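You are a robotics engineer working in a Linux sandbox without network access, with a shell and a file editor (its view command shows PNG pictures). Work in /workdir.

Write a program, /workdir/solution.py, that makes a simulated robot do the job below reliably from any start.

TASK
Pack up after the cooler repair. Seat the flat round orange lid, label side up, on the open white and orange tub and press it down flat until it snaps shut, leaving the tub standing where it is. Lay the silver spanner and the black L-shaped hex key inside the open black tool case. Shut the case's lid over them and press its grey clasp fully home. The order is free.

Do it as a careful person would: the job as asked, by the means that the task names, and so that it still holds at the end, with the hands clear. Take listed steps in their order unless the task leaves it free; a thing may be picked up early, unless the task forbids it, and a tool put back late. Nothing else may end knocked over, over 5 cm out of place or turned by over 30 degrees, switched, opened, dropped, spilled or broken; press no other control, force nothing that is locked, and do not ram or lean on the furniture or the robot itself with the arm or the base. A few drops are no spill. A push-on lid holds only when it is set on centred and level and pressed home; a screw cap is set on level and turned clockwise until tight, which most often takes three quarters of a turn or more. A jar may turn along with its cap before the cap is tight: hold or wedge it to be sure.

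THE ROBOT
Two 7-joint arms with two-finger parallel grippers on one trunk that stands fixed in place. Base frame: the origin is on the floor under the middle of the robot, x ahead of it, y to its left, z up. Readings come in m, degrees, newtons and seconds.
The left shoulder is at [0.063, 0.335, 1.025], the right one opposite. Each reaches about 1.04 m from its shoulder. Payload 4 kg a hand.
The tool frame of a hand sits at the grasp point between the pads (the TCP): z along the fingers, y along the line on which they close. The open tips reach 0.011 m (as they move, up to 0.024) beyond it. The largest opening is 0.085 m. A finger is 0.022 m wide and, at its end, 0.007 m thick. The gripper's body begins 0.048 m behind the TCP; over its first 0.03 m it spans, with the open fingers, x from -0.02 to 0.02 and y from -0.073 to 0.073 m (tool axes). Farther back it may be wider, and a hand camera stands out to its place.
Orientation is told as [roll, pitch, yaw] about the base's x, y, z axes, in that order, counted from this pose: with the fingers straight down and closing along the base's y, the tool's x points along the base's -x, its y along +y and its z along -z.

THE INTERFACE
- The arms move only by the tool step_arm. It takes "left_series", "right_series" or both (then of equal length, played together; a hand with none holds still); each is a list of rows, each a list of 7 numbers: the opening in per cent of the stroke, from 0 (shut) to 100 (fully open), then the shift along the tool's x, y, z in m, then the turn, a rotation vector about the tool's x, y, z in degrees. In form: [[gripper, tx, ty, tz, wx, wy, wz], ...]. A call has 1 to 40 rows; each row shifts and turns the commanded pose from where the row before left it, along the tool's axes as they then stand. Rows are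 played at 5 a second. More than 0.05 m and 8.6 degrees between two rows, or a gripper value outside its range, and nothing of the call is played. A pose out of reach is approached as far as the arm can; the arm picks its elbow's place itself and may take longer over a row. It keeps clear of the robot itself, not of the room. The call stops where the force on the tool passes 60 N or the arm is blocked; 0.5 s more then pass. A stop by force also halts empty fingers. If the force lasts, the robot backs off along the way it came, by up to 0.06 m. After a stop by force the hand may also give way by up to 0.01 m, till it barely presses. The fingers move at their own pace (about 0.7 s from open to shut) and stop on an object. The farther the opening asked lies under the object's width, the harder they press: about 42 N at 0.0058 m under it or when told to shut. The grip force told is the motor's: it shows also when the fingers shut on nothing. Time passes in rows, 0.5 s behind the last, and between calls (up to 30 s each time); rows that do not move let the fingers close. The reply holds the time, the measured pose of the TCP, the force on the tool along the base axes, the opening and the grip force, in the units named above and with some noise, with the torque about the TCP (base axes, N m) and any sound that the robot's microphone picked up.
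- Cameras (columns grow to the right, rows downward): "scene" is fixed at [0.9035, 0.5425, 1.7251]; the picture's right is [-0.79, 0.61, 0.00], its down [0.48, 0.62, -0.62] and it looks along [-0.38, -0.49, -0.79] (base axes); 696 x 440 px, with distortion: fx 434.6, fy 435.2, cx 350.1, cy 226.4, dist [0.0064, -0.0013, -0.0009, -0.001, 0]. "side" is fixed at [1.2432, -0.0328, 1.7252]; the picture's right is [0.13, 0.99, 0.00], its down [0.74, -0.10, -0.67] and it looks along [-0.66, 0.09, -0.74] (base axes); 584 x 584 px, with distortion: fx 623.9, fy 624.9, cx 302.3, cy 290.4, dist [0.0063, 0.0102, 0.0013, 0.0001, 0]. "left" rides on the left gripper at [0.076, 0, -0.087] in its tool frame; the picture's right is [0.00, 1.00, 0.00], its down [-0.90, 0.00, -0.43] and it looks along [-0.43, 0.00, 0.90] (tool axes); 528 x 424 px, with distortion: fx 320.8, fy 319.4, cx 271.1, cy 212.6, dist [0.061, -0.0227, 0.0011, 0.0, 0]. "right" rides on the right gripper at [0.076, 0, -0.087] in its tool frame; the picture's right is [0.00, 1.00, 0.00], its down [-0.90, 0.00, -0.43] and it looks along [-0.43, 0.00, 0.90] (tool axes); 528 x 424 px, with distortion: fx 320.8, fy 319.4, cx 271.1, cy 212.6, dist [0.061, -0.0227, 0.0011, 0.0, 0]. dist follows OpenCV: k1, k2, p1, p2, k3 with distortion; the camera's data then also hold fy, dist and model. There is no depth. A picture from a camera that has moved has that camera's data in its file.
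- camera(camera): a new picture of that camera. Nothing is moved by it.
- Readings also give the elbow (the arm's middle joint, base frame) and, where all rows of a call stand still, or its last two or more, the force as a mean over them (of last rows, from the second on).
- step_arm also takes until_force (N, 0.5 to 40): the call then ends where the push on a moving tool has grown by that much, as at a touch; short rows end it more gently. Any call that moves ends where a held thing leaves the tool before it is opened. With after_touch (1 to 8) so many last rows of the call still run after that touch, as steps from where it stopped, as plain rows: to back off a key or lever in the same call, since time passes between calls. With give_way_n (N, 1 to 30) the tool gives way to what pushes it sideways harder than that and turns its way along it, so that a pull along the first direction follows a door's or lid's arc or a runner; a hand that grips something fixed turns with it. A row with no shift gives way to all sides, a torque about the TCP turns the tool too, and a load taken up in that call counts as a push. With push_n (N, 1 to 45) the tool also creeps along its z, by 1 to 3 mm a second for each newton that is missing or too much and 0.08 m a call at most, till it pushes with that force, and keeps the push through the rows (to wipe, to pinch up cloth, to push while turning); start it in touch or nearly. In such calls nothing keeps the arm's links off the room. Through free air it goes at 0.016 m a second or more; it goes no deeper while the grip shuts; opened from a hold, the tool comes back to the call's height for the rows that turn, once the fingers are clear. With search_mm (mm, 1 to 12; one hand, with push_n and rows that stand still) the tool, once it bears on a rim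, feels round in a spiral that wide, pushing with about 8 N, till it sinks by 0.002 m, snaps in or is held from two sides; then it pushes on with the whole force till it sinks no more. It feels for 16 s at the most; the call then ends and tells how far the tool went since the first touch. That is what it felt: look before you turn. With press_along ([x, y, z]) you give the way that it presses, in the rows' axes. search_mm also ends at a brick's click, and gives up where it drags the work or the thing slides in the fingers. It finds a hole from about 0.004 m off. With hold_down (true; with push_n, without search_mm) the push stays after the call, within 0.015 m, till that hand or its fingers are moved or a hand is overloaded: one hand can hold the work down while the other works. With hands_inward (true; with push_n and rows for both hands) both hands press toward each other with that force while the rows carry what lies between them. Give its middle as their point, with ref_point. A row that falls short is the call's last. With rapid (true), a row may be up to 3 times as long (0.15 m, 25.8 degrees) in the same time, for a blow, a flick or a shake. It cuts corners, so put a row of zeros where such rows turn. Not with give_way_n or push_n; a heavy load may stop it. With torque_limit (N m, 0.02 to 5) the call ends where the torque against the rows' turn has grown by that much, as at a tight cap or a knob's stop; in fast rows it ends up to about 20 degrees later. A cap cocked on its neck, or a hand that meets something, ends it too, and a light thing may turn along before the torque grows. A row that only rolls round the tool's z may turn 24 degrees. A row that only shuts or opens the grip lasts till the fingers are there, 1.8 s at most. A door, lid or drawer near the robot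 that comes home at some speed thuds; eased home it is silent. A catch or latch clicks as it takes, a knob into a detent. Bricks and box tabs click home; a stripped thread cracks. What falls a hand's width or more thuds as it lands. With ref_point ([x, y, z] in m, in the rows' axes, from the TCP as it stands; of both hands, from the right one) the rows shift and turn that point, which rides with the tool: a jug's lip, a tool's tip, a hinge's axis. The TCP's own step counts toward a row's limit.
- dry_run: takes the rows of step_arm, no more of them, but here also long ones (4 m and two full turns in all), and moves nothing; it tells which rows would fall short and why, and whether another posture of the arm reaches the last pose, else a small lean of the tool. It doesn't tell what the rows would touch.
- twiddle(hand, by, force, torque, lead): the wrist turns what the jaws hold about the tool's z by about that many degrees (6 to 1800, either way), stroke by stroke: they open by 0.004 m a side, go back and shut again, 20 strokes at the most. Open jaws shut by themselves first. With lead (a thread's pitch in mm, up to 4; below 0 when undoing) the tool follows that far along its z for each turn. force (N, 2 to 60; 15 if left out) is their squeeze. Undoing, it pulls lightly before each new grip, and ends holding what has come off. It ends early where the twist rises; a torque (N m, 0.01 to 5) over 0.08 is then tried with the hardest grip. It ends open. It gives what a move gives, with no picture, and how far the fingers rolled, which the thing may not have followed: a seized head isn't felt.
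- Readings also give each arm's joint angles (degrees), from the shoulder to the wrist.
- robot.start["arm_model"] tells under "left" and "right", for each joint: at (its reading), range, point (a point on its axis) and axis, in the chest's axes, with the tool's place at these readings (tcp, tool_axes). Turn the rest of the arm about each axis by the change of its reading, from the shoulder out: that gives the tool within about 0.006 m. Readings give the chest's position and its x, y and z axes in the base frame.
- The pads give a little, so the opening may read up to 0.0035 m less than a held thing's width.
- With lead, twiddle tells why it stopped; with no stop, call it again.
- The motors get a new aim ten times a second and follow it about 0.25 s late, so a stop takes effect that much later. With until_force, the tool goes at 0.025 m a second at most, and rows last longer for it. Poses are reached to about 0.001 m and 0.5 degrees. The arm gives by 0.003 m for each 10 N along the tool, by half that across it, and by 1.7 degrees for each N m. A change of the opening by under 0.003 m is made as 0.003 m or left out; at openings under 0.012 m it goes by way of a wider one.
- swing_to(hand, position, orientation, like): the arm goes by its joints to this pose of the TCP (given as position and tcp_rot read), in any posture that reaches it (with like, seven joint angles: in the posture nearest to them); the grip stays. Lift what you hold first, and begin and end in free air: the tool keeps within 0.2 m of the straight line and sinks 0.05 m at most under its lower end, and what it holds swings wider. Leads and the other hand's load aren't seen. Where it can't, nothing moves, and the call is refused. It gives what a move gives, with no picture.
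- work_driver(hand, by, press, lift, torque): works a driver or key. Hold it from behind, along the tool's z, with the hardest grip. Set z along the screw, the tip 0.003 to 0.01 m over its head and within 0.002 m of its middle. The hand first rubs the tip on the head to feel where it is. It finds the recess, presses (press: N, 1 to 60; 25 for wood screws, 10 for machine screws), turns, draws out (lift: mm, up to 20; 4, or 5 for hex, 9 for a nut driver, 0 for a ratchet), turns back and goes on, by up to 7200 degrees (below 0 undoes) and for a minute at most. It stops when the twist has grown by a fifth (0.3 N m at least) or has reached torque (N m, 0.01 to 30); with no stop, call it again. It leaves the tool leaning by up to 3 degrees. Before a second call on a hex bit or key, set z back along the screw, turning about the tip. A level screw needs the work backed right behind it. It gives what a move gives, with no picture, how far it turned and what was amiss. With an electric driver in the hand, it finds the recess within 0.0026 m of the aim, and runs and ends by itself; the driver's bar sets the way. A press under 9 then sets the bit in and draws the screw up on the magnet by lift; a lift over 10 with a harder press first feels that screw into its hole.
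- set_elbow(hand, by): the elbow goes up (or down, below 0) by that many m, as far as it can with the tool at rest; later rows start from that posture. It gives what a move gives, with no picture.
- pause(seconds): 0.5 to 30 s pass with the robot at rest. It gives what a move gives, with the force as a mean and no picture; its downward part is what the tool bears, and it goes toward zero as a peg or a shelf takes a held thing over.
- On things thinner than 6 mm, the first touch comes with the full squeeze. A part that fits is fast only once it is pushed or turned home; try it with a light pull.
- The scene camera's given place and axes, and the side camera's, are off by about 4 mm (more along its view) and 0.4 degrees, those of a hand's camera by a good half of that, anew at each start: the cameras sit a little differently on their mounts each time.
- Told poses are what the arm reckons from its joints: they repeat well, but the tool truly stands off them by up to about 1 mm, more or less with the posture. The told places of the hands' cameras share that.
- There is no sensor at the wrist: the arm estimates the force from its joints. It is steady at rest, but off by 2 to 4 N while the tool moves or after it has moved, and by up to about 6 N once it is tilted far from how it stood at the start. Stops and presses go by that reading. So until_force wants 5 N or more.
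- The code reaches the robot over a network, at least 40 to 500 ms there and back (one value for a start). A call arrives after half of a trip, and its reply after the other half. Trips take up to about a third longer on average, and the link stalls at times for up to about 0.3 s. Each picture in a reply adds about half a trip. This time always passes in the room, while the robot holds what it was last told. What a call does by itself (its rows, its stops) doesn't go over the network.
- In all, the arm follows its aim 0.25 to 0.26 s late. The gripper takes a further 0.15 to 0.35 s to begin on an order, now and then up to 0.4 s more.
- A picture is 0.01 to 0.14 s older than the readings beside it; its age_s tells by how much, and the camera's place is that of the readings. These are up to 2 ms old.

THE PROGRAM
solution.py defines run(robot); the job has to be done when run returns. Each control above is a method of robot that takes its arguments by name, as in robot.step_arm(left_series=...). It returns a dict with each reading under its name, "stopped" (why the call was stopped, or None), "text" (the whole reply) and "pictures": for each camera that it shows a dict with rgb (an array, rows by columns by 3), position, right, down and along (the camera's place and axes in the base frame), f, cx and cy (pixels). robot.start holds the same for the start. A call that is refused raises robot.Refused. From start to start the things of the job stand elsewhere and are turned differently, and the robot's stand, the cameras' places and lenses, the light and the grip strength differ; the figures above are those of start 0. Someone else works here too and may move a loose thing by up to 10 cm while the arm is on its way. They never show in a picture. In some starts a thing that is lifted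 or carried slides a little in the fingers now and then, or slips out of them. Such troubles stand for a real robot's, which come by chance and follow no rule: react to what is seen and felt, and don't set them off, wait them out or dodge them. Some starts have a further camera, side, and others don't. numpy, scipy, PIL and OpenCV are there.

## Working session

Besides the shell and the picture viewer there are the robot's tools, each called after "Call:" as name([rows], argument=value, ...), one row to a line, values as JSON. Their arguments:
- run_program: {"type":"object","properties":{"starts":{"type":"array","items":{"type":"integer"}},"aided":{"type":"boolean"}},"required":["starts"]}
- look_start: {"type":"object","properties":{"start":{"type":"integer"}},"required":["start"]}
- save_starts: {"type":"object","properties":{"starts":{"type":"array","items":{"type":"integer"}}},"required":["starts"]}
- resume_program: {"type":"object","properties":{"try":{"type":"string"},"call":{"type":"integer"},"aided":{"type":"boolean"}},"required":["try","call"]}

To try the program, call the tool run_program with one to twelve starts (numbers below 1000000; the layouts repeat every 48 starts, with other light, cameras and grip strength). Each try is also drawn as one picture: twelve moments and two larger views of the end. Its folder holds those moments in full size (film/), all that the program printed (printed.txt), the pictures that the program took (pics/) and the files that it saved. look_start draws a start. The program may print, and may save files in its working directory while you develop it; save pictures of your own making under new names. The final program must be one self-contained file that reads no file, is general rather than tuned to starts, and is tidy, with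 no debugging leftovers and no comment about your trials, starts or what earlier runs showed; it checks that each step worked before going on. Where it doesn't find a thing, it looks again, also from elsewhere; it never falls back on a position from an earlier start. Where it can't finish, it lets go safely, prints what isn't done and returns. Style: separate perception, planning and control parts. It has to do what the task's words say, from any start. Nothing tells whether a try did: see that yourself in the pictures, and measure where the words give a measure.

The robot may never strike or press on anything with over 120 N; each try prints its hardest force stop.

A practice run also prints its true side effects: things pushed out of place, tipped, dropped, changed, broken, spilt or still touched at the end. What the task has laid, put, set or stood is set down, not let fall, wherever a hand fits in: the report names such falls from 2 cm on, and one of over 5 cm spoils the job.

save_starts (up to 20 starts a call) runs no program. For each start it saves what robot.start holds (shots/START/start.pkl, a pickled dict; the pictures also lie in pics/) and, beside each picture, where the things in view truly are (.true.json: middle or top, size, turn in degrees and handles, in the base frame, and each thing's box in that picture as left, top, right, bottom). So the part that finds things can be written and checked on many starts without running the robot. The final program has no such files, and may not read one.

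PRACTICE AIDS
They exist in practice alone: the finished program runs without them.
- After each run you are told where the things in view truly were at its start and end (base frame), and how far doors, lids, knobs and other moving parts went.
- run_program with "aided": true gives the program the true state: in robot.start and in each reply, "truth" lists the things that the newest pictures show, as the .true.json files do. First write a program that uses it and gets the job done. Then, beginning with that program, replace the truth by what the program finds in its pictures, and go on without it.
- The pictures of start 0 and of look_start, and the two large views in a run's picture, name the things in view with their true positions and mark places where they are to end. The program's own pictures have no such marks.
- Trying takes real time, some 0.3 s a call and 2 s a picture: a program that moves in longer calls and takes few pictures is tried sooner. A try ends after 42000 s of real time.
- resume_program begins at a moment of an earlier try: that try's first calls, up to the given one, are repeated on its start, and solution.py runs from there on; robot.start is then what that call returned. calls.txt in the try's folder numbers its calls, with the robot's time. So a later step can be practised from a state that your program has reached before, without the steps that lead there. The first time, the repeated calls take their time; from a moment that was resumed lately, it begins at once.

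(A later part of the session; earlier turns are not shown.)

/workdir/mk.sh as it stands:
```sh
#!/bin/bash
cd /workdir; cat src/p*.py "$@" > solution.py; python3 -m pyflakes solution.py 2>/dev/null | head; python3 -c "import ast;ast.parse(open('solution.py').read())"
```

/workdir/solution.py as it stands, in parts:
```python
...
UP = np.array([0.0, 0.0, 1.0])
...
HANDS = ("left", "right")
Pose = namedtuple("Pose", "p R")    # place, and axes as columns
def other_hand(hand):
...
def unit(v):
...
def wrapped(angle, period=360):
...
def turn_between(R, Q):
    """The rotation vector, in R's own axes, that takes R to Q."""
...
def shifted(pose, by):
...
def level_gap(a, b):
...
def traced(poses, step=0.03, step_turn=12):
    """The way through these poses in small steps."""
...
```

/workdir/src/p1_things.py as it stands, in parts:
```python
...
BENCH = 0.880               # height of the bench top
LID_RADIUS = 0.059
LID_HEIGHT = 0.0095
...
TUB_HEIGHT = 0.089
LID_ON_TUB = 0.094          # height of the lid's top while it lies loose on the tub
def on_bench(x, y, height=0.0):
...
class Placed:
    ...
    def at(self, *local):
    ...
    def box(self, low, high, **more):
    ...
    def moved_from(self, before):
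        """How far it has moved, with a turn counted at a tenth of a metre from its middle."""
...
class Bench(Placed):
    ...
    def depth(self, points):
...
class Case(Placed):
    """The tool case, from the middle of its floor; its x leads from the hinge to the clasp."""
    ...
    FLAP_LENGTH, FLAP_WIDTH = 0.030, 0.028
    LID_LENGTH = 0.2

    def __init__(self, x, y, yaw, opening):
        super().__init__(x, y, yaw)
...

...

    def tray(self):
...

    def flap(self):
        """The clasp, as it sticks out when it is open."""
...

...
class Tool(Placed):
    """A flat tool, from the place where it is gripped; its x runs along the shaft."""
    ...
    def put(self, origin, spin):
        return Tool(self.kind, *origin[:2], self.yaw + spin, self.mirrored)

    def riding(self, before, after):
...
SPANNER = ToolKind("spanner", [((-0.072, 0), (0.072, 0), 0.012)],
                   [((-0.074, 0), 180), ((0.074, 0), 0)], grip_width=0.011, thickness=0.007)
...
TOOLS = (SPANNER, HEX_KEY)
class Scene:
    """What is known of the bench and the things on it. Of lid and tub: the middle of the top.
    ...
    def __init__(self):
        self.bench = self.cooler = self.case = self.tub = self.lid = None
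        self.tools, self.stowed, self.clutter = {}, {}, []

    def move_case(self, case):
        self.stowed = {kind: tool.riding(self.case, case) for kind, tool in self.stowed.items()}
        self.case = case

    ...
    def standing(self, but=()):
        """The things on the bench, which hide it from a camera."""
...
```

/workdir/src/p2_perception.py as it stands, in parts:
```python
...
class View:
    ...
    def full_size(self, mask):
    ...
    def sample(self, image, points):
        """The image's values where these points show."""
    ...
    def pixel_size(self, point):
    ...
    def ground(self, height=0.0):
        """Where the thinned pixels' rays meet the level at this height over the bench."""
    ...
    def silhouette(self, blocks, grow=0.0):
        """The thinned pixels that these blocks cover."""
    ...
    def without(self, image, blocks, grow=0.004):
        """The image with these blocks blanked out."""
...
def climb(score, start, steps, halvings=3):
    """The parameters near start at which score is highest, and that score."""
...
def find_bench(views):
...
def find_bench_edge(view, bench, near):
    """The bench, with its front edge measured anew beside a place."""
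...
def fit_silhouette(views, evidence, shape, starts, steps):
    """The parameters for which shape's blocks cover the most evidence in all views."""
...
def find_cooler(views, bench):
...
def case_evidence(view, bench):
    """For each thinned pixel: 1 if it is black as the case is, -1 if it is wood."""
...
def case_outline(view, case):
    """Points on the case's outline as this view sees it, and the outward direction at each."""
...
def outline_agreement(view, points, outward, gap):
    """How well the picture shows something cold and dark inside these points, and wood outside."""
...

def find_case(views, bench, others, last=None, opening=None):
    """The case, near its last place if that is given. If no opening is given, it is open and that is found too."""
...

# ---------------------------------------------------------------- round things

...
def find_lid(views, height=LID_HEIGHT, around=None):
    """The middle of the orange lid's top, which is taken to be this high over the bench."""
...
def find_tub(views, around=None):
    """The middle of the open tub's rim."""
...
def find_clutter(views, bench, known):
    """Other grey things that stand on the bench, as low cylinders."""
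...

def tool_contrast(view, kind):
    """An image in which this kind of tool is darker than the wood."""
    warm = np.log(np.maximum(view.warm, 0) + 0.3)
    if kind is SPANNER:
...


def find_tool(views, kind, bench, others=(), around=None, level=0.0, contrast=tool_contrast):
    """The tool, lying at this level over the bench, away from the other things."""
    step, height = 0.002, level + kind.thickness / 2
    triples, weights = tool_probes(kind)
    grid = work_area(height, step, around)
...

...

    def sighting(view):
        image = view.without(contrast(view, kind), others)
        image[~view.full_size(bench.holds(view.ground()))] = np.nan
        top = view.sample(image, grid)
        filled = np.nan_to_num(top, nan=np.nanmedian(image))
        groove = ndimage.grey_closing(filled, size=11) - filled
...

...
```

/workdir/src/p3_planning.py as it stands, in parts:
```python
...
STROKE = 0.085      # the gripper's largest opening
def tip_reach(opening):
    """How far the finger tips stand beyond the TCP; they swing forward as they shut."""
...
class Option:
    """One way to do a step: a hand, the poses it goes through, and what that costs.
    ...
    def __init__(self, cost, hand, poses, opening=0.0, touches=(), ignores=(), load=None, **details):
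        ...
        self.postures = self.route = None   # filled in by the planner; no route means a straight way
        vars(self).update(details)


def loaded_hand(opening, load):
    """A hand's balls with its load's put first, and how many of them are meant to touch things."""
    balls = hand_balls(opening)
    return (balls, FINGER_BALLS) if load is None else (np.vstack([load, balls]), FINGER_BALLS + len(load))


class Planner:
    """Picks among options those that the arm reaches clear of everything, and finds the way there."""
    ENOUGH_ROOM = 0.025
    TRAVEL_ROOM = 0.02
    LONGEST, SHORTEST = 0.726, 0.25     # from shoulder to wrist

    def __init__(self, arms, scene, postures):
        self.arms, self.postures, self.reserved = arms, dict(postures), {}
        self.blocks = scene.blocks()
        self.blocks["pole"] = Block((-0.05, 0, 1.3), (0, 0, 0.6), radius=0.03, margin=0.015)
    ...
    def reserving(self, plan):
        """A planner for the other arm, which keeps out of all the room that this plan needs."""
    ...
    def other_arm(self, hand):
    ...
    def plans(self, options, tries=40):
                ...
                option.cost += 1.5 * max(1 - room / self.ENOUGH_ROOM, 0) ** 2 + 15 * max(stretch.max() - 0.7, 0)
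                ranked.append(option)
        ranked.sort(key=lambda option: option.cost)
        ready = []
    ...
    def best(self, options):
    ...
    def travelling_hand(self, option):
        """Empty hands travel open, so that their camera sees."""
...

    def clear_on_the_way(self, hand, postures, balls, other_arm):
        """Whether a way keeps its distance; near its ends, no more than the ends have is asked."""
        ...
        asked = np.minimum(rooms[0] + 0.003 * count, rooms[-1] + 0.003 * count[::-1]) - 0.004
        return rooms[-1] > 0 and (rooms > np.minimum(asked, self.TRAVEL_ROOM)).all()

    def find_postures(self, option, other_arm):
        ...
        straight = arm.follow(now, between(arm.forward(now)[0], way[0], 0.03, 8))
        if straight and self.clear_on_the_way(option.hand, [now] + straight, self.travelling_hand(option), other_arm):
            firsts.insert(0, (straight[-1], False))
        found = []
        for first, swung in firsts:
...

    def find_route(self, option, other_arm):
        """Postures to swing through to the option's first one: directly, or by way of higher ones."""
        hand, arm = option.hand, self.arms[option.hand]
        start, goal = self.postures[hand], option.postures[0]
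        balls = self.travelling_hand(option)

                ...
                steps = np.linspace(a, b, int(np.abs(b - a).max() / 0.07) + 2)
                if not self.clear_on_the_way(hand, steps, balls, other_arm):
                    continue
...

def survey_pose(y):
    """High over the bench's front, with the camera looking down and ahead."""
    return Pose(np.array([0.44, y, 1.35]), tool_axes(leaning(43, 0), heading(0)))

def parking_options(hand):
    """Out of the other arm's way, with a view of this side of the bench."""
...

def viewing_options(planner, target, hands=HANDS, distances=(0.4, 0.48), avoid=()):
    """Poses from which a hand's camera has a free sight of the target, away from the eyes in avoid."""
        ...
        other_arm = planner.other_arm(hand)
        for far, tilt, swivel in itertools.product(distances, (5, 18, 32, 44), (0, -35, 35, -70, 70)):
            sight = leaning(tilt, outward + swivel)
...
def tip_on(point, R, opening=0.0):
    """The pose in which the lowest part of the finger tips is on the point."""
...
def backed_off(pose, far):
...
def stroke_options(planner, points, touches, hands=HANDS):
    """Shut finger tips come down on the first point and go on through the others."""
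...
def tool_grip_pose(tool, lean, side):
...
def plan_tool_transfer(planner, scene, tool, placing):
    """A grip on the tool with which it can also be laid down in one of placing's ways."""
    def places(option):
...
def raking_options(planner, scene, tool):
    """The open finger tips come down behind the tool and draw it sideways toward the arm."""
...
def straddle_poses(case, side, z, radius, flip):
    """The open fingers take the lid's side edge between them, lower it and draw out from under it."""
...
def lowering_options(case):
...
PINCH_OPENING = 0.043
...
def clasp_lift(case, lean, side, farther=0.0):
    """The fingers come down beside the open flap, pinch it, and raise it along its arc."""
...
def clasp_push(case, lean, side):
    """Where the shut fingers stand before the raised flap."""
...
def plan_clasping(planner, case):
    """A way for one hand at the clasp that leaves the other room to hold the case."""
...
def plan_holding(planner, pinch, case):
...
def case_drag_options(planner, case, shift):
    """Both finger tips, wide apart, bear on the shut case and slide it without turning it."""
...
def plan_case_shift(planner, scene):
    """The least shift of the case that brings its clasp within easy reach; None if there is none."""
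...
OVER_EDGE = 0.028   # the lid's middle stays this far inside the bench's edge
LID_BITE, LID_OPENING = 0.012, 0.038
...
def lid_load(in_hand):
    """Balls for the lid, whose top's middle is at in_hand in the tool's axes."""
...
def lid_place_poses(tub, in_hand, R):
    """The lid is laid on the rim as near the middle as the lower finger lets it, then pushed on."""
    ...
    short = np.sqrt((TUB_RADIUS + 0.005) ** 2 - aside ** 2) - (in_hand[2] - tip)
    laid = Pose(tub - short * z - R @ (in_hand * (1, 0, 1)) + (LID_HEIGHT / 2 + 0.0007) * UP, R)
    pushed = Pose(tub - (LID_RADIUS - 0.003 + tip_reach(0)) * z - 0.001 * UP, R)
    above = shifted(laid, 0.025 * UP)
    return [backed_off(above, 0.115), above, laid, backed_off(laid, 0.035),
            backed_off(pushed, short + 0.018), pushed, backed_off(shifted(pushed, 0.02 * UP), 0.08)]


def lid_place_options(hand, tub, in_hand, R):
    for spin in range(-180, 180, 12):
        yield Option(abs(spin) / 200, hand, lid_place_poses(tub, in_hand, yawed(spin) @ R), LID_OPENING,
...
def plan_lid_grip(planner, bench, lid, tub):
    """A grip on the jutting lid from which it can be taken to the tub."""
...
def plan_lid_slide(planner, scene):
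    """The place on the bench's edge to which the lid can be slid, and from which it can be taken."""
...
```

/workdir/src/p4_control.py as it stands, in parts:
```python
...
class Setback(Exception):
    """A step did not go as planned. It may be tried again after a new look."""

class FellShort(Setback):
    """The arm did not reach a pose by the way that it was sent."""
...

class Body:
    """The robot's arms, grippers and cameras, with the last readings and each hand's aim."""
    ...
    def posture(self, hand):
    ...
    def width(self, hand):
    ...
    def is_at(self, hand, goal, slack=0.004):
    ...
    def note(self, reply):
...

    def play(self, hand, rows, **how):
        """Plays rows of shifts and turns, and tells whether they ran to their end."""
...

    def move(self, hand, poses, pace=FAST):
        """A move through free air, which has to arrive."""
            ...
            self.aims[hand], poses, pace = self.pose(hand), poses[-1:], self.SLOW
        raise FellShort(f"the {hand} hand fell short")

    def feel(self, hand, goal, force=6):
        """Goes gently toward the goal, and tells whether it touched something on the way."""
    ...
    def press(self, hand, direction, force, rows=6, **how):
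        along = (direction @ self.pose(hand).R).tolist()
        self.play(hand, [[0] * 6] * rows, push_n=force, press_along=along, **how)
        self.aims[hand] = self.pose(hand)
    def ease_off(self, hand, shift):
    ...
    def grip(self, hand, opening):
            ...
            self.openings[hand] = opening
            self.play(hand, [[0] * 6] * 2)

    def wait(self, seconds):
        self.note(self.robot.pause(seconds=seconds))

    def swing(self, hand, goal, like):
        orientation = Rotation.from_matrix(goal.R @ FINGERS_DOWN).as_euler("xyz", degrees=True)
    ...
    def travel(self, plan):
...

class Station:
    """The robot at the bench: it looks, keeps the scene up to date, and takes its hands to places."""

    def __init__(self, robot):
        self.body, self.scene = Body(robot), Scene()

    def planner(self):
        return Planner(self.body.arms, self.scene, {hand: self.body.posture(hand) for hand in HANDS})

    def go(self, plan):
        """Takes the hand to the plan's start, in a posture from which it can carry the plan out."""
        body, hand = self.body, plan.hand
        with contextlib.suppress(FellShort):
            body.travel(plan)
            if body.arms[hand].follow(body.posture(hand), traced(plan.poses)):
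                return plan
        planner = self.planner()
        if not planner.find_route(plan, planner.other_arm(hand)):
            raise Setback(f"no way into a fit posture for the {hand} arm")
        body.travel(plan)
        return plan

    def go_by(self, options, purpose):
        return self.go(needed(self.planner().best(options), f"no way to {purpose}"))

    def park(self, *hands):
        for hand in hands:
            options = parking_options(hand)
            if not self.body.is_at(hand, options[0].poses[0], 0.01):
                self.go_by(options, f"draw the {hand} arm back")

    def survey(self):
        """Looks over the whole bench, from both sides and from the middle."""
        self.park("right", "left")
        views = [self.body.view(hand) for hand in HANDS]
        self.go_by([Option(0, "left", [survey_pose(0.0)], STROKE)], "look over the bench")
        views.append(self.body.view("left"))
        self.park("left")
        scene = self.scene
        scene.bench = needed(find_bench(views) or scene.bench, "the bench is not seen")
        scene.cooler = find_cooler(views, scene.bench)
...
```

View /workdir/tmp/m1.png

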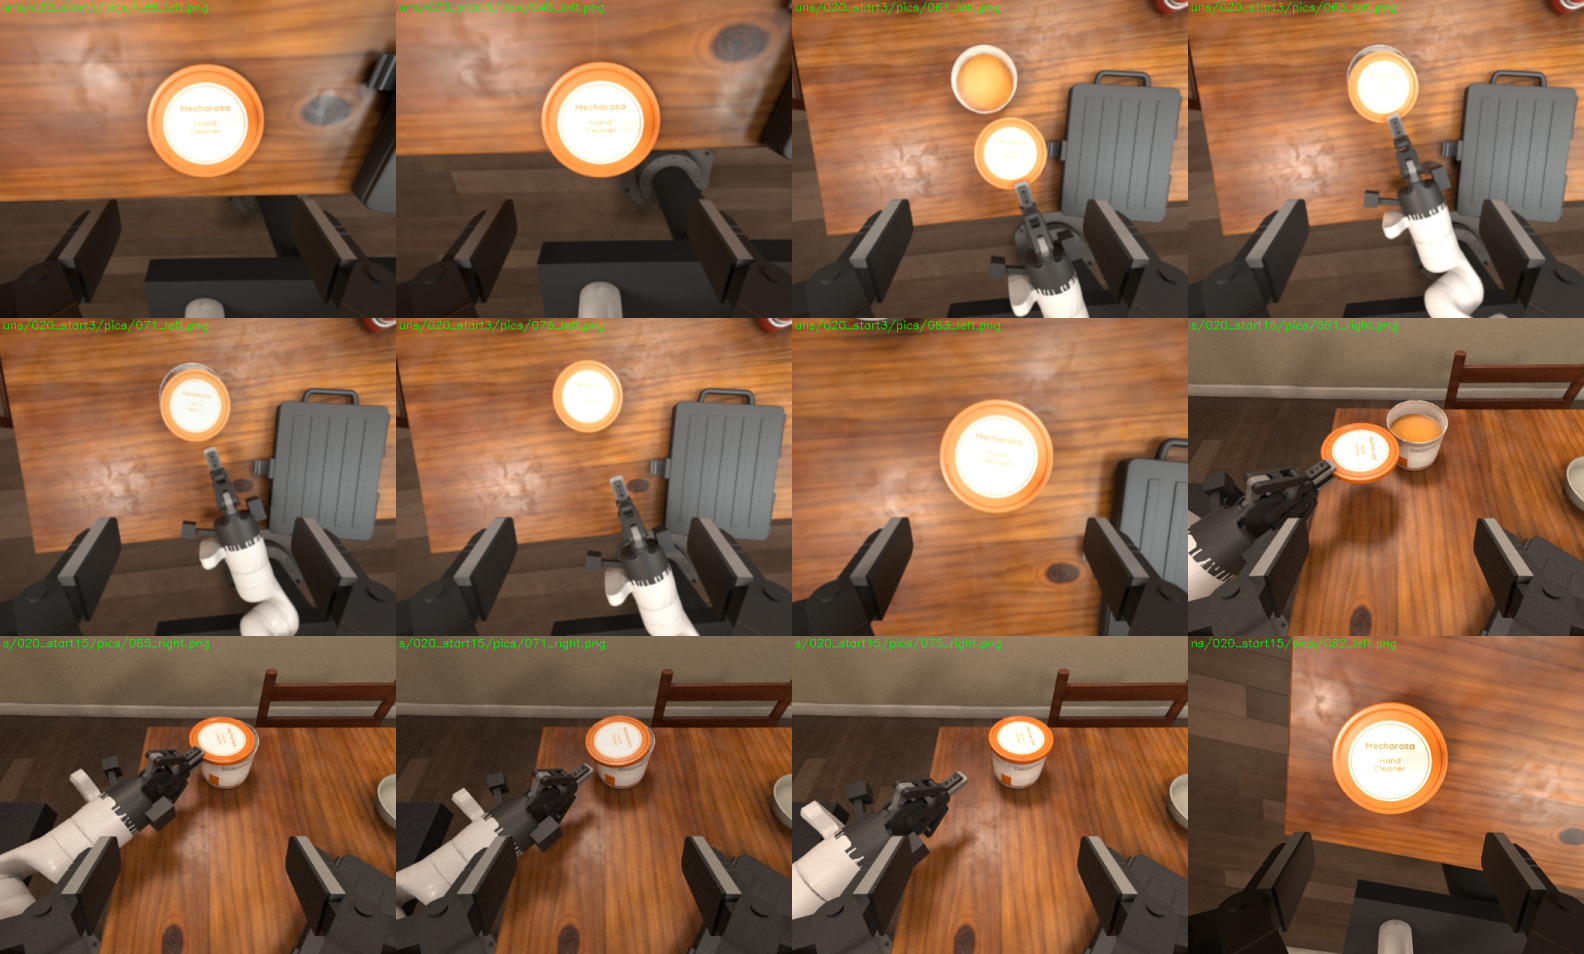

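```bash
cd /workdir; python3 - <<'EOF'
p='src/p3_planning.py'; s=open(p).read()
s=s.replace('''    def __init__(self, arms, scene, postures):
        self.arms, self.postures, self.reserved = arms, dict(postures), {}
''','''    def __init__(self, arms, scene, postures, failed=()):
        self.arms, self.postures, self.failed, self.reserved = arms, dict(postures), failed, {}
''')
s=s.replace('''                ranked.append(option)
''','''                option.cost += 0.6 * sum(map(option.resembles, self.failed))
                ranked.append(option)
''')
s=s.replace('''        vars(self).update(details)

''','''        vars(self).update(details)

    def resembles(self, other):
        mine, its = self.poses[0], other.poses[0]
        return (self.hand == other.hand and np.linalg.norm(mine.p - its.p) < 0.04
                and np.linalg.norm(turn_between(mine.R, its.R)) < 12)

''')
a=s.index("    laid = Pose(tub - short"); b=s.index("def lid_place_options")
s=s[:a]+'''    laid = Pose(tub - short * z - R @ (in_hand * (1, 0, 1)) + (LID_HEIGHT / 2 + 0.0007) * UP, R)
    pushed = Pose(tub - (LID_RADIUS - 0.002 + tip_reach(0)) * z + 0.003 * UP, R)
    before = shifted(pushed, -(short + 0.018) * z - 0.006 * UP)     # the tipped lid's near edge rises as it goes
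    above = shifted(laid, 0.025 * UP)
    return [shifted(above, 0.045 * UP - 0.125 * z), above, laid, backed_off(laid, 0.035), before, pushed,
            shifted(before, 0.04 * UP - 0.05 * z)]


'''+s[b:]
s=s.replace("    TRAVEL_ROOM = 0.02\n","    TRAVEL_ROOMS = (0.06, 0.02)     # the room that is wished for on the way, and the least\n")
s=s.replace('''    def clear_on_the_way(self, hand, postures, balls, other_arm):''','''    def clear_on_the_way(self, hand, postures, balls, other_arm, wanted):''')
s=s.replace("np.minimum(asked, self.TRAVEL_ROOM)","np.minimum(asked, wanted)")
s=s.replace('''        if straight and self.clear_on_the_way(option.hand, [now] + straight, self.travelling_hand(option), other_arm):
''','''        if straight and self.clear_on_the_way(option.hand, [now] + straight, self.travelling_hand(option),
                                              other_arm, self.TRAVEL_ROOMS[0]):
''')
s=s.replace('''    def find_route(self, option, other_arm):
        """Postures''','''    def find_route(self, option, other_arm):
        return any(self.find_roomy_route(option, other_arm, wanted) for wanted in self.TRAVEL_ROOMS)

    def find_roomy_route(self, option, other_arm, wanted):
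        """Postures''')
s=s.replace("if not self.clear_on_the_way(hand, steps, balls, other_arm):","if not self.clear_on_the_way(hand, steps, balls, other_arm, wanted):")
open(p,'w').write(s)

p='src/p2_perception.py'; s=open(p).read()
a=s.index("def find_case("); b=s.index("# ---------------------------------------------------------------- round things")
s=s[:a]+'''def find_case(views, bench, others, last=None, lid_known=False):
    """The case and how its lid stands. It is sought near its last place, if there is one."""
    evidence = []
    for view in views:
        weights = case_evidence(view, bench)
        evidence.append(np.where(view.silhouette(others), np.minimum(weights, 0), weights))
    if last is None:
        dark = np.vstack([view.ground(0.03)[ndimage.binary_erosion(weights > 0.5, iterations=4)]
                          for view, weights in zip(views, evidence)])
        if len(dark) < 50:
            return None
        centre, yaws = np.median(dark, axis=0), range(0, 360, 20)
    else:
        centre, yaws = last.origin, last.yaw + np.array([-25, 0, 25])

    def fit(opening, free):
        def case_at(p):
            return Case(*p[:3], np.clip(p[3], *Case.STAYS_OPEN) if free else opening)

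        shifts = np.arange(-0.1, 0.11, 0.05)
        starts = itertools.product(centre[0] + shifts, centre[1] + shifts, yaws, [opening])
        pose, value = fit_silhouette(views, evidence, lambda p: case_at(p).shell(), starts, (0.02, 0.02, 8, 6 * free))
        return case_at(pose), value

    if lid_known:
        case, value = fit(last.opening, False)
    else:
        was_shut = last is not None and last.opening == 0
        case, value = max(fit(95, True), fit(0, False),
                          key=lambda found: found[1] * (1.08 if (found[0].opening == 0) == was_shut else 1))
    covered = sum(np.abs(weights[view.silhouette(case.shell())]).sum() for view, weights in zip(views, evidence))
    return fit_case_outline(views, case) if covered > 300 and value > 0.8 * covered else None


def fit_case_outline(views, case):
    pose = (*case.origin[:2], case.yaw)
    for pixels in (4, 1.5):
        def score(p):
            tried = Case(*p, case.opening)
            return sum(outline_agreement(view, *case_outline(view, tried), pixels * view.pixel_size(case.origin)).sum()
                       for view in views)

        pose, _ = climb(score, pose, (0.002, 0.002, 0.8))
    return Case(*pose, case.opening)


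'''+s[b:]
s=s.replace('''def tool_contrast(view, kind):
    """An image in which this kind of tool is darker than the wood."""
''','''def tool_contrast(view, kind, in_case):
    """An image in which this kind of tool is darker than what it lies on."""
    if in_case:
        return np.log(view.bright + 0.05) * (-1.0 if kind is SPANNER else 2.0)
''')
s=s.replace('''def find_tool(views, kind, bench, others=(), around=None, level=0.0, contrast=tool_contrast):
    """The tool, lying at this level over the bench, away from the other things."""
    step, height = 0.002, level + kind.thickness / 2
''','''def find_tool(views, kind, scene, around=None, in_case=False):
    """The tool, lying on the open bench or on the floor of the case."""
    level = Case.FLOOR if in_case else 0.0
    step, height = 0.002, level + kind.thickness / 2
''')
s=s.replace('''        image = view.without(contrast(view, kind), others)
        image[~view.full_size(bench.holds(view.ground()))] = np.nan
        top = view.sample(image, grid)
''','''        if in_case:
            image = view.without(tool_contrast(view, kind, True), [scene.case.lid()])
            image[~view.full_size(view.silhouette([scene.case.floor()]))] = np.nan
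        else:
            image = view.without(tool_contrast(view, kind, False), scene.standing())
            image[~view.full_size(scene.bench.holds(view.ground()))] = np.nan
        top = view.sample(image, grid)
        if np.isnan(top).all():
            return None, 0.0
''')
s=s.replace("filled = np.nan_to_num(top, nan=np.nanmedian(image))","filled = np.nan_to_num(top, nan=np.nanmedian(top))")
open(p,'w').write(s)

p='src/p1_things.py'; s=open(p).read()
s=s.replace('''    LID_LENGTH = 0.2
''','''    LID_LENGTH = 0.2
    STAYS_OPEN = (85, 106)      # between these angles; from less the lid falls shut
''')
s=s.replace('''    def flap(self):''','''    def shell(self):
        return [self.tray(), self.lid()]

    def floor(self):
        return self.box((*-self.INNER, self.FLOOR), (*self.INNER, self.FLOOR))

    def flap(self):''')
s=s.replace('''        return Tool(self.kind, *origin[:2], self.yaw + spin, self.mirrored)
''','''        return Tool(self.kind, *origin[:2], self.yaw + spin, self.mirrored, self.level)
''')
s=s.replace('''        self.tools, self.stowed, self.clutter = {}, {}, []
''','''        self.tools, self.stowed, self.clutter = {}, {}, []

    def lid_is_on_tub(self):
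        return self.lid is not None and self.lid[2] > BENCH + TUB_HEIGHT
''')
open(p,'w').write(s)

p='src/p4_control.py'; s=open(p).read()
a=s.index("class FellShort"); b=s.index("class Body")
s=s[:a]+'''class Unseen(Setback):
    """A thing that is needed is not in the pictures."""


def planned(plan, purpose):
    if plan is None:
        raise Setback(f"no way to {purpose}")
    return plan


def seen(thing, name):
    if thing is None:
        raise Unseen(f"the {name} is not seen")
    return thing


'''+s[b:]
s=s.replace('raise FellShort(f"the {hand} hand fell short")','raise Setback(f"the {hand} hand fell short")')
a=s.index("    def play(self"); b=s.index("    def move(self")
s=s[:a]+'''    def series(self, hand, way):
        """Rows that lead through these poses with the hand's present opening."""
        grip = 100 * self.openings[hand] / STROKE
        return [[float(x) for x in (grip, *(b.p - a.p) @ a.R, *turn_between(a.R, b.R))] for a, b in zip(way, way[1:])]

    def play(self, hand, way, **how):
        """Plays the way's rows, and tells whether they ran to their end."""
        rows = self.series(hand, way)
        for first in range(0, len(rows), 40):
            self.note(self.robot.step_arm(**{hand + "_series": rows[first:first + 40]}, **how))
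            if self.readings["stopped"]:
                self.aims[hand] = self.pose(hand)
                return False
        self.aims[hand] = way[-1]
        return True

    def can_follow(self, hand, poses):
        """Asks the robot whether the arm reaches all along this way from where it stands."""
        rows = self.series(hand, traced([self.aims[hand], *poses], 0.15, 30))
        return "fall short" not in self.robot.dry_run(**{hand + "_series": rows[:40]})["text"]

    def follow(self, hand, poses, pace, **how):
        """Goes through the poses, and tells whether nothing stopped the hand."""
        return self.play(hand, traced([self.aims[hand], *poses], pace, min(8.0, 300 * pace)), **how)

'''+s[b:]
s=s.replace("self.play(hand, [[0] * 6] * rows, push_n","self.play(hand, [self.aims[hand]] * (rows + 1), push_n")
s=s.replace("self.play(hand, [[0] * 6] * 2)","self.play(hand, [self.aims[hand]] * 3)")
s=s.replace('''    def wait(self, seconds):
        self.note(self.robot.pause(seconds=seconds))

''','')
s=s[:s.index("class Station")]+'''class Station:
    """The robot at the bench: it looks, keeps the scene up to date, and takes its hands to places."""
    VIEWPOINTS = ([("left", 0.44, 0.0)],
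                  [("left", 0.58, 0.15), ("left", 0.36, 0.55), ("right", 0.58, -0.15), ("right", 0.4, -0.62)])

    def __init__(self, robot):
        self.body, self.scene = Body(robot), Scene()
        self.at_work = {}   # for each hand, the plan to whose start it went last
        self.failed = []    # plans that ended in a setback; others are preferred

    def planner(self):
        return Planner(self.body.arms, self.scene, {hand: self.body.posture(hand) for hand in HANDS}, self.failed)

    def go(self, plan):
        """Takes the hand to the plan's start, in a posture from which it can carry the plan out."""
        body, hand = self.body, plan.hand
        self.at_work.pop(hand, None)
        if plan.route is None and not body.can_follow(hand, plan.poses):
            planner = self.planner()
            planner.find_route(plan, planner.other_arm(hand))
        try:
            planned(plan if plan.route or body.can_follow(hand, plan.poses[:1]) else None, f"turn the {hand} arm")
            body.travel(plan)
        except Setback:
            self.failed.append(plan)
            raise
        if len(plan.poses) > 1:
            self.at_work[hand] = plan
        return plan

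    def go_by(self, options, purpose):
        return self.go(planned(self.planner().best(options), purpose))

    def park(self, *hands):
        for hand in hands or sorted(HANDS, key=lambda hand: (-self.body.pose(hand).p[2].round(2), hand == "left")):
            options = parking_options(hand)
            if not self.body.is_at(hand, options[0].poses[0], 0.01):
                self.go_by(options, f"draw the {hand} arm back")

    def withdraw(self):
        """After a setback: the hands let go and leave by the way they came."""
        body = self.body
        for hand, plan in list(self.at_work.items()):
            self.failed.append(plan)
            with contextlib.suppress(Setback):
                if not body.is_at(hand, plan.poses[0], 0.02):
                    if body.width(hand) > body.openings[hand] + 0.002:
                        body.grip(hand, min(body.width(hand) + 0.015, STROKE))
                    body.ease_off(hand, -0.035 * body.pose(hand).R[:, 2])
                    body.move(hand, plan.poses[:1], body.BRISK)
        self.at_work.clear()

    def glance(self):
        """Looks over the bench from where the hands are parked."""
        self.park()
        self.take_in([self.body.view(hand) for hand in HANDS])

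    def survey(self, thorough=False):
        """Looks over the bench from more places."""
        body, scene = self.body, self.scene
        self.park()
        views = [body.view(hand) for hand in HANDS]
        for hand, x, y in self.VIEWPOINTS[0] + self.VIEWPOINTS[1] * thorough:
            self.park(other_hand(hand))
            plan = self.planner().best([Option(0, hand, [survey_pose(y, x)], STROKE)])
            if plan:
                views.append(body.view(self.go(plan).hand))
        self.park()
        if thorough:
            views += [body.view(camera) for camera in body.fixed_cameras]
        scene.bench = seen(scene.bench or find_bench(views), "bench")
        scene.cooler = scene.cooler or find_cooler(views, scene.bench)
        self.take_in(views)
        scene.clutter = find_clutter(views, scene.bench, scene.standing())

    def take_in(self, views):
        scene = self.scene
        others = scene.standing(but=("case", "clasp", "tub", "lid"))
        case = find_case(views, scene.bench, others, scene.case) or find_case(views, scene.bench, others)
        if case:
            scene.move_case(case)
        scene.case_in_sight = case is not None
        scene.tub, scene.lid = find_tub(views), find_lid(views)
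        if scene.lid is None:
            scene.lid = find_lid(views, LID_ON_TUB)
            if scene.tub is None and scene.lid is not None:
                scene.tub = on_bench(*scene.lid[:2], TUB_HEIGHT)
        tools = [find_tool(views, kind, scene) for kind in TOOLS if kind not in scene.stowed]
        scene.tools = {tool.kind: tool for tool in tools if tool}

    def case(self):
        return seen(self.scene.case if self.scene.case_in_sight else None, "case")

    def check_case(self, hand):
        """Measures the case anew with this hand's camera, and tells how far off it was."""
        scene, before = self.scene, self.scene.case
        case = find_case([self.body.view(hand)], scene.bench, scene.standing(but=("case", "clasp")), before, True)
        if case is None:
            raise Setback("the case is not where it was")
        scene.move_case(case)
        return case.moved_from(before)

    def look_into_case(self, kind):
        """The tool, if it lies in the case."""
        plan = self.go_by(viewing_options(self.planner(), self.case().at(0.02, 0, 0)), "look into the case")
        tool = find_tool([self.body.view(plan.hand)], kind, self.scene, self.scene.case.origin, in_case=True)
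        self.park(plan.hand)
        return tool


# ---------------------------------------------------------------- the tools

def holds(body, hand, width):
    return max(width - 0.004, 0.003) < body.width(hand) < width + 0.004


def pick_tool(station, tool, plan):
    """Takes the tool up, and gives it as it lay and the pose in which it was gripped."""
    body, hand, kind = station.body, station.go(plan).hand, tool.kind
    found = find_tool([body.view(hand)], kind, station.scene, tool.origin, in_case=tool.level > 0)
    if found and kind is SPANNER:
        found = found.put(found.origin, tool.yaw + wrapped(found.yaw - tool.yaw, 180) - found.yaw)
    if found is None or found.moved_from(tool) > 0.02:
        raise Setback(f"the {kind.name} is not where it was")
    grip = tool_grip_pose(found, plan.lean, plan.side)
    body.grip(hand, plan.opening)
    body.move(hand, [backed_off(grip, 0.02)], body.BRISK)
    if body.feel(hand, grip, 8) and not body.is_at(hand, grip, 0.002):
        raise Setback(f"the fingers met something over the {kind.name}")
    body.follow(hand, [shifted(grip, -0.004 * UP)], body.CREEPING)     # or the fingers ride up as they shut
    body.grip(hand, 0)
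    body.move(hand, [shifted(grip, 0.03 * UP)], body.SLOW)
    if not holds(body, hand, kind.grip_width):
        raise Setback(f"the {kind.name} is not in the fingers")
    body.move(hand, [backed_off(grip, 0.11)], body.BRISK)
    return found, grip


def lay_tool(body, plan, kind):
    hand, (hover, low, down) = plan.hand, plan.poses
    body.move(hand, [low, shifted(down, 0.02 * UP)], body.BRISK)
    if not holds(body, hand, kind.grip_width):
        raise Setback(f"the {kind.name} has slipped out")
    if body.feel(hand, down, 8) and not body.is_at(hand, down, 0.012):
        body.move(hand, [low, hover], body.BRISK)
        raise Setback(f"the {kind.name} met something on its way down")
    body.grip(hand, plan.opening)
    body.move(hand, [low, hover], body.BRISK)


def transfer_tool(station, tool, plan, placing):
    """Picks the tool up and lays it down by one of placing's options; if that fails, on the bench."""
    body, hand, kind = station.body, plan.hand, tool.kind
    tool, grip = pick_tool(station, tool, plan)

    def go_to_place(options):
        return station.go_by(options(station.planner(), station.scene, hand, tool, grip), f"lay the {kind.name} down")

    try:
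        place = go_to_place(placing)
        while placing is stowing_options and station.check_case(hand) > 0.012:
            place = go_to_place(placing)
        lay_tool(body, place, kind)
    except Setback:
        if holds(body, hand, kind.grip_width):
            lay_tool(body, go_to_place(relay_options), kind)
        raise
    return place.laid


def rake_tool(station, tool):
    body = station.body
    plan = station.go_by(raking_options(station.planner(), station.scene, tool), f"reach the {tool.kind.name}")
    hand, (_, above, down, drawn, *away) = plan.hand, plan.poses
    found = find_tool([body.view(hand)], tool.kind, station.scene, tool.origin)
    if found is None or level_gap(found.origin, tool.origin) > 0.008:
        raise Setback(f"the {tool.kind.name} is not where it was")
    body.grip(hand, plan.opening)
    body.move(hand, [above], body.BRISK)
    body.feel(hand, down)
    body.follow(hand, [drawn], body.SLOW, until_force=12)
    body.move(hand, away, body.BRISK)


def stow_tool(station, kind):
    """Lays the tool in the case, or else brings it to where that can be done; tells whether it is in."""
    body, scene, case = station.body, station.scene, station.case()
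    tool = seen(scene.tools.get(kind) or station.look_into_case(kind), kind.name)
    plan = plan_tool_transfer(station.planner(), scene, tool, stowing_options)
    if plan:
        laid = transfer_tool(station, tool, plan, stowing_options)
        body.grip(plan.hand, STROKE)
        tool = find_tool([body.view(plan.hand)], kind, scene, laid.origin, in_case=True)
        print("in case:", kind.name, tool and (tool.origin - laid.origin).round(3))
        scene.stowed[kind] = tool or laid
    elif tool.level:
        scene.stowed[kind] = tool
    else:
        plan = plan_tool_transfer(station.planner(), scene, tool, relay_options)
        if plan:
            transfer_tool(station, tool, plan, relay_options)
        else:
            rake_tool(station, tool)
    return kind in scene.stowed


# ---------------------------------------------------------------- the case

def shut_case(station):
    """Takes the lid's edge loosely between the fingers and eases it down; tells whether it was seen shut."""
    body, scene = station.body, station.scene
    if station.case().opening == 0:
        return True
    plan = station.go_by(lowering_options(scene.case), "reach the case's lid")
    hand = plan.hand
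    if station.check_case(hand) > 0.015:
        raise Setback("the case is not where it was")
    (_, astride, *arc, sliding_off, away), _ = straddle_poses(scene.case, *plan.way)
    body.grip(hand, plan.opening)
    body.move(hand, [backed_off(astride, 0.035)], body.BRISK)
    if body.feel(hand, astride, 8):
        raise Setback("the fingers met the case's lid")
    body.move(hand, arc, 0.006)
    body.move(hand, [sliding_off], body.CREEPING)
    body.move(hand, [away], body.BRISK)
    scene.case.opening = 0
    return False


def drag_case(station, shift):
    body, scene = station.body, station.scene
    plan = station.go_by(case_drag_options(station.planner(), station.case(), shift), "slide the case")
    hand, (_, above, down, there, *away) = plan.hand, plan.poses
    if station.check_case(hand) > 0.02:
        raise Setback("the case is not where it was")
    body.grip(hand, plan.opening)
    body.move(hand, [above], body.BRISK)
    body.follow(hand, [shifted(down, -0.007 * UP)], body.CREEPING)
    body.follow(hand, [shifted(there, -0.007 * UP)], body.SLOW)
    scene.move_case(Case(*(scene.case.origin + shift)[:2], scene.case.yaw, 0))
    scene.case_drawn = scene.case_drawn + shift
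    body.move(hand, away, body.BRISK)
    return True


def come_down_on(body, hand, pose):
    """Shut finger tips feel for a top in this pose; tells how much higher they found it."""
    body.grip(hand, 0)
    body.move(hand, [shifted(pose, 0.016 * UP)], body.BRISK)
    body.feel(hand, shifted(pose, -0.01 * UP))
    return body.pose(hand).p[2] - pose.p[2]


def hold_case(station, pinch):
    """The other hand bears on the shut lid, so that the case stays put when its clasp is pressed."""
    plan = station.go(planned(plan_holding(station.planner(), pinch, station.scene.case), "hold the case"))
    if abs(come_down_on(station.body, plan.hand, plan.poses[-1])) > 0.005:
        raise Setback("the case's lid is not felt where it lies when shut")
    station.body.press(plan.hand, -UP, 42, 10, hold_down=True)
    return plan


def raise_flap(body, case, pinch):
    hand = pinch.hand
    above, beside, *arc = clasp_lift(case, pinch.lean, pinch.side)
    body.grip(hand, PINCH_OPENING)
    body.move(hand, [above], body.BRISK)
    if body.feel(hand, beside, 8):
        raise Setback("the fingers met something over the clasp")
    body.grip(hand, Case.FLAP_WIDTH - 0.0025)
    if not Case.FLAP_WIDTH - 0.002 < body.width(hand) < Case.FLAP_WIDTH + 0.004:
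        raise Setback("the clasp is not in the fingers")
    body.follow(hand, arc, 0.002)
    body.grip(hand, PINCH_OPENING)


def press_clasp(body, case, pinch):
    hand, ahead = pinch.hand, case.axes[:, 0]
    before = clasp_push(case, pinch.lean, pinch.side)
    body.move(hand, [shifted(before, 0.012 * ahead)], body.SLOW)
    body.grip(hand, 0)
    body.follow(hand, [shifted(before, -0.005 * ahead)], body.CREEPING)
    body.sounds.clear()
    for force in (8, 14, 20, 26, 32, 38, 45):
        body.press(hand, unit(-ahead - 0.4 * UP), force)
        if "click" in body.sounds:
            break
    print("clasp force", force)
    body.ease_off(hand, 0.025 * unit(ahead + 0.4 * UP))
    body.move(hand, pinch.poses[:1], body.BRISK)
    if "click" not in body.sounds:
        raise Setback("the clasp did not click")


def close_clasp(station):
    """Closes the clasp, or else draws the case to where that can be done; tells whether it is home."""
    body, scene = station.body, station.scene
    if not shut_case(station):
        return False
    shift = planned(plan_case_shift(station.planner(), scene), "reach the clasp")
    if shift.any():
        drag_case(station, shift)
        return False
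    pinch = station.go(planned(plan_clasping(station.planner(), scene.case), "reach the clasp"))
    hold = hold_case(station, pinch)
    if station.check_case(pinch.hand) > 0.015:
        raise Setback("the case is not where it was")
    raise_flap(body, scene.case, pinch)
    press_clasp(body, scene.case, pinch)
    body.ease_off(hold.hand, 0.04 * UP)
    body.move(hold.hand, hold.poses[:1], body.BRISK)
    body.grip(pinch.hand, STROKE)
    body.view(pinch.hand)
    return True


def put_case_back(station):
    return not station.scene.case_drawn.any() or drag_case(station, -station.scene.case_drawn)


# ---------------------------------------------------------------- the orange lid

def slide_lid(station):
    """Draws the lid with a finger tip until its rim juts over the bench's edge."""
    body, scene = station.body, station.scene
    goal = planned(plan_lid_slide(station.planner(), scene), "take the lid")
    plan = station.go_by(stroke_options(station.planner(), [scene.lid, goal], ("lid", "bench")), "slide the lid")
    hand, R = plan.hand, plan.poses[0].R
    for _ in range(4):
        view = body.view(hand)
        lid = find_lid([view], around=scene.lid)
        if lid is None or level_gap(lid, scene.lid) > 0.025:
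            raise Setback("the lid is not where it was")
        scene.lid, scene.bench = lid, find_bench_edge(view, scene.bench, goal)
        if abs(scene.bench.depth(lid) - OVER_EDGE) < 0.005 and level_gap(lid, goal) < 0.02:
            return station.park(hand)
        goal = goal - (scene.bench.depth(goal) - OVER_EDGE) * scene.bench.axes[:, 0]
        if abs(come_down_on(body, hand, tip_on(lid, R))) > 0.005:
            raise Setback("the lid is not felt where it was seen")
        bearing = shifted(body.pose(hand), -0.003 * UP)
        drawn = shifted(bearing, goal - lid + 0.004 * unit(goal - lid))
        body.follow(hand, [bearing, drawn], 0.006)
        body.move(hand, [shifted(drawn, 0.02 * UP), backed_off(drawn, 0.12)], body.BRISK)
        body.grip(hand, STROKE)
        scene.lid = goal
    raise Setback("the lid does not follow the finger")


def take_lid(station):
    """Takes the jutting lid by its rim; gives the plan, and the lid's place in the hand's axes."""
    body, scene = station.body, station.scene
    plan = station.go(planned(plan_lid_grip(station.planner(), scene.bench, scene.lid, scene.tub), "take the lid"))
    hand, (_, grip, *lifted) = plan.hand, plan.poses
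    body.grip(hand, plan.opening)
    if body.feel(hand, grip, 8):
        raise Setback("the fingers met something at the lid")
    body.grip(hand, 0)
    if not holds(body, hand, LID_HEIGHT):
        raise Setback("the lid is not in the fingers")
    body.move(hand, lifted, body.SLOW)
    in_hand, scene.lid = (scene.lid - grip.p) @ grip.R, None
    return plan, in_hand


def bring_lid(station, hand, in_hand):
    """Brings the lid beside the tub, where the other hand's camera measures both; gives the way to lay it."""
    body, scene, watcher = station.body, station.scene, other_hand(hand)
    R, eyes = body.aims[hand].R, []
    for _ in range(4):
        plan = station.go_by(lid_place_options(hand, scene.tub, in_hand, R), "bring the lid to the tub")
        hover = plan.poses[0]
        expected = hover.p + hover.R @ in_hand
        planner = station.planner().reserving(plan)
        station.go(planned(planner.best(viewing_options(planner, scene.tub, [watcher], eyes)), "watch the lid"))
        view = body.view(watcher)
        lid, tub = find_lid([view], expected[2] - BENCH, expected), find_tub([view])
        if lid is None or tub is None:
            eyes.append(view.eye)
        else:
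            in_hand, before, scene.tub = (lid - body.pose(hand).p) @ hover.R, scene.tub, tub
            if level_gap(before, tub) < 0.02:
                return lid_place_poses(tub, in_hand, hover.R)
        station.park(watcher)
    raise Setback("lid and tub are not seen side by side")


def lay_lid(station):
    body, scene = station.body, station.scene
    taking, in_hand = take_lid(station)
    hand = taking.hand
    try:
        _, above, laid, clear, before, pushed, away = bring_lid(station, hand, in_hand)
        body.move(hand, [above], body.SLOW)
        if not holds(body, hand, LID_HEIGHT):
            raise Setback("the lid has slipped out")
    except Setback:
        if holds(body, hand, LID_HEIGHT):
            station.park(other_hand(hand))
            station.go_by([Option(0, hand, taking.poses[:0:-1], LID_OPENING, ("bench",), load=lid_load(in_hand))],
                          "put the lid back")
            body.move(hand, taking.poses[-2:0:-1], body.SLOW)
            station.at_work[hand] = taking
        raise
    body.feel(hand, laid, 8)
    body.grip(hand, LID_OPENING)
    body.move(hand, [clear], body.SLOW)
    body.grip(hand, 0)
    body.move(hand, [before], body.SLOW)
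    body.follow(hand, [pushed], 0.002, until_force=10)
    body.move(hand, [before, away], body.SLOW)
    scene.lid = find_lid([body.view(other_hand(hand))], LID_ON_TUB, scene.tub)
    print("lid off", scene.lid is not None and (scene.lid - scene.tub).round(4))
    station.park(other_hand(hand), hand)


def press_lid(station):
    body, scene = station.body, station.scene
    plan = station.go_by(stroke_options(station.planner(), [scene.lid], ("lid", "tub")), "press the lid")
    hand, R = plan.hand, plan.poses[0].R
    lid = find_lid([body.view(hand)], LID_ON_TUB, scene.lid)
    if lid is None or level_gap(lid, scene.lid) > 0.02:
        raise Setback("the tub is not where it was")
    higher = come_down_on(body, hand, tip_on(lid, R))
    body.sounds.clear()
    for force in (15, 22, 29, 36, 45):
        body.press(hand, -UP, force)
        if "snap" in body.sounds:
            break
    body.ease_off(hand, 0.025 * UP)
    print("pressed", force, body.sounds, round(higher, 4))
    body.move(hand, plan.poses[-2:], body.BRISK)
    if "snap" not in body.sounds:
        raise Setback("the lid did not snap")


def seal_tub(station):
    """Does the next thing toward a sealed tub, and tells whether the lid has snapped on."""
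    scene = station.scene
    seen(scene.lid, "lid"), seen(scene.tub, "tub")
    if not scene.lid_is_on_tub():
        slide_lid(station)
        lay_lid(station)
        return False
    press_lid(station)
    return True
'''
open(p,'w').write(s)

p='src/p1_things.py'; s=open(p).read()
s=s.replace('''        self.tools, self.stowed, self.clutter = {}, {}, []
''','''        self.tools, self.stowed, self.clutter = {}, {}, []
        self.case_in_sight = False
        self.case_drawn = np.zeros(3)   # how far the robot has drawn the case from its place
''')
open(p,'w').write(s)
p='src/p3_planning.py'; s=open(p).read()
s=s.replace('''def survey_pose(y):''','''def survey_pose(y, x=0.44):''').replace("np.array([0.44, y, 1.35])","np.array([x, y, 1.35])")
s=s.replace('''def viewing_options(planner, target, hands=HANDS, distances=(0.4, 0.48), avoid=()):''','''def viewing_options(planner, target, hands=HANDS, avoid=()):''').replace("itertools.product(distances, (5, 18","itertools.product((0.4, 0.48), (5, 18")
open(p,'w').write(s)
EOF
cat > src/p5_job.py <<'EOF'


# ================================================================ the job

TRIES = 8


def carry_out(station, step, *details):
    """Repeats a step, each time after a new look, until it tells that it is done."""
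    search = station.scene.bench is None
    for tried in range(TRIES):
        try:
            station.survey(thorough=tried > 0) if search else station.glance()
            search = False
            if step(station, *details):
                return True
        except Setback as setback:
            print(f"setback: {setback}")
            search = search or isinstance(setback, Unseen)
            station.withdraw()
    return False


def run(robot):
    station = Station(robot)
    undone = [f"the {kind.name} is not in the case" for kind in TOOLS if not carry_out(station, stow_tool, kind)]
    if undone or not carry_out(station, close_clasp):
        undone.append("the case is not shut and clasped")
    if station.scene.case_drawn.any() and not carry_out(station, put_case_back):
        undone.append("the case is not back in its place")
    if not carry_out(station, seal_tub):
        undone.append("the lid is not snapped onto the tub")
    station.glance()
    print("not done: " + "; ".join(undone) if undone else "done")
EOF
./mk.sh dev/trace.py; python3 -c "exec(open('/workdir/solution.py').read())"; rm -f trace.txt
```

```text
(no output)
```

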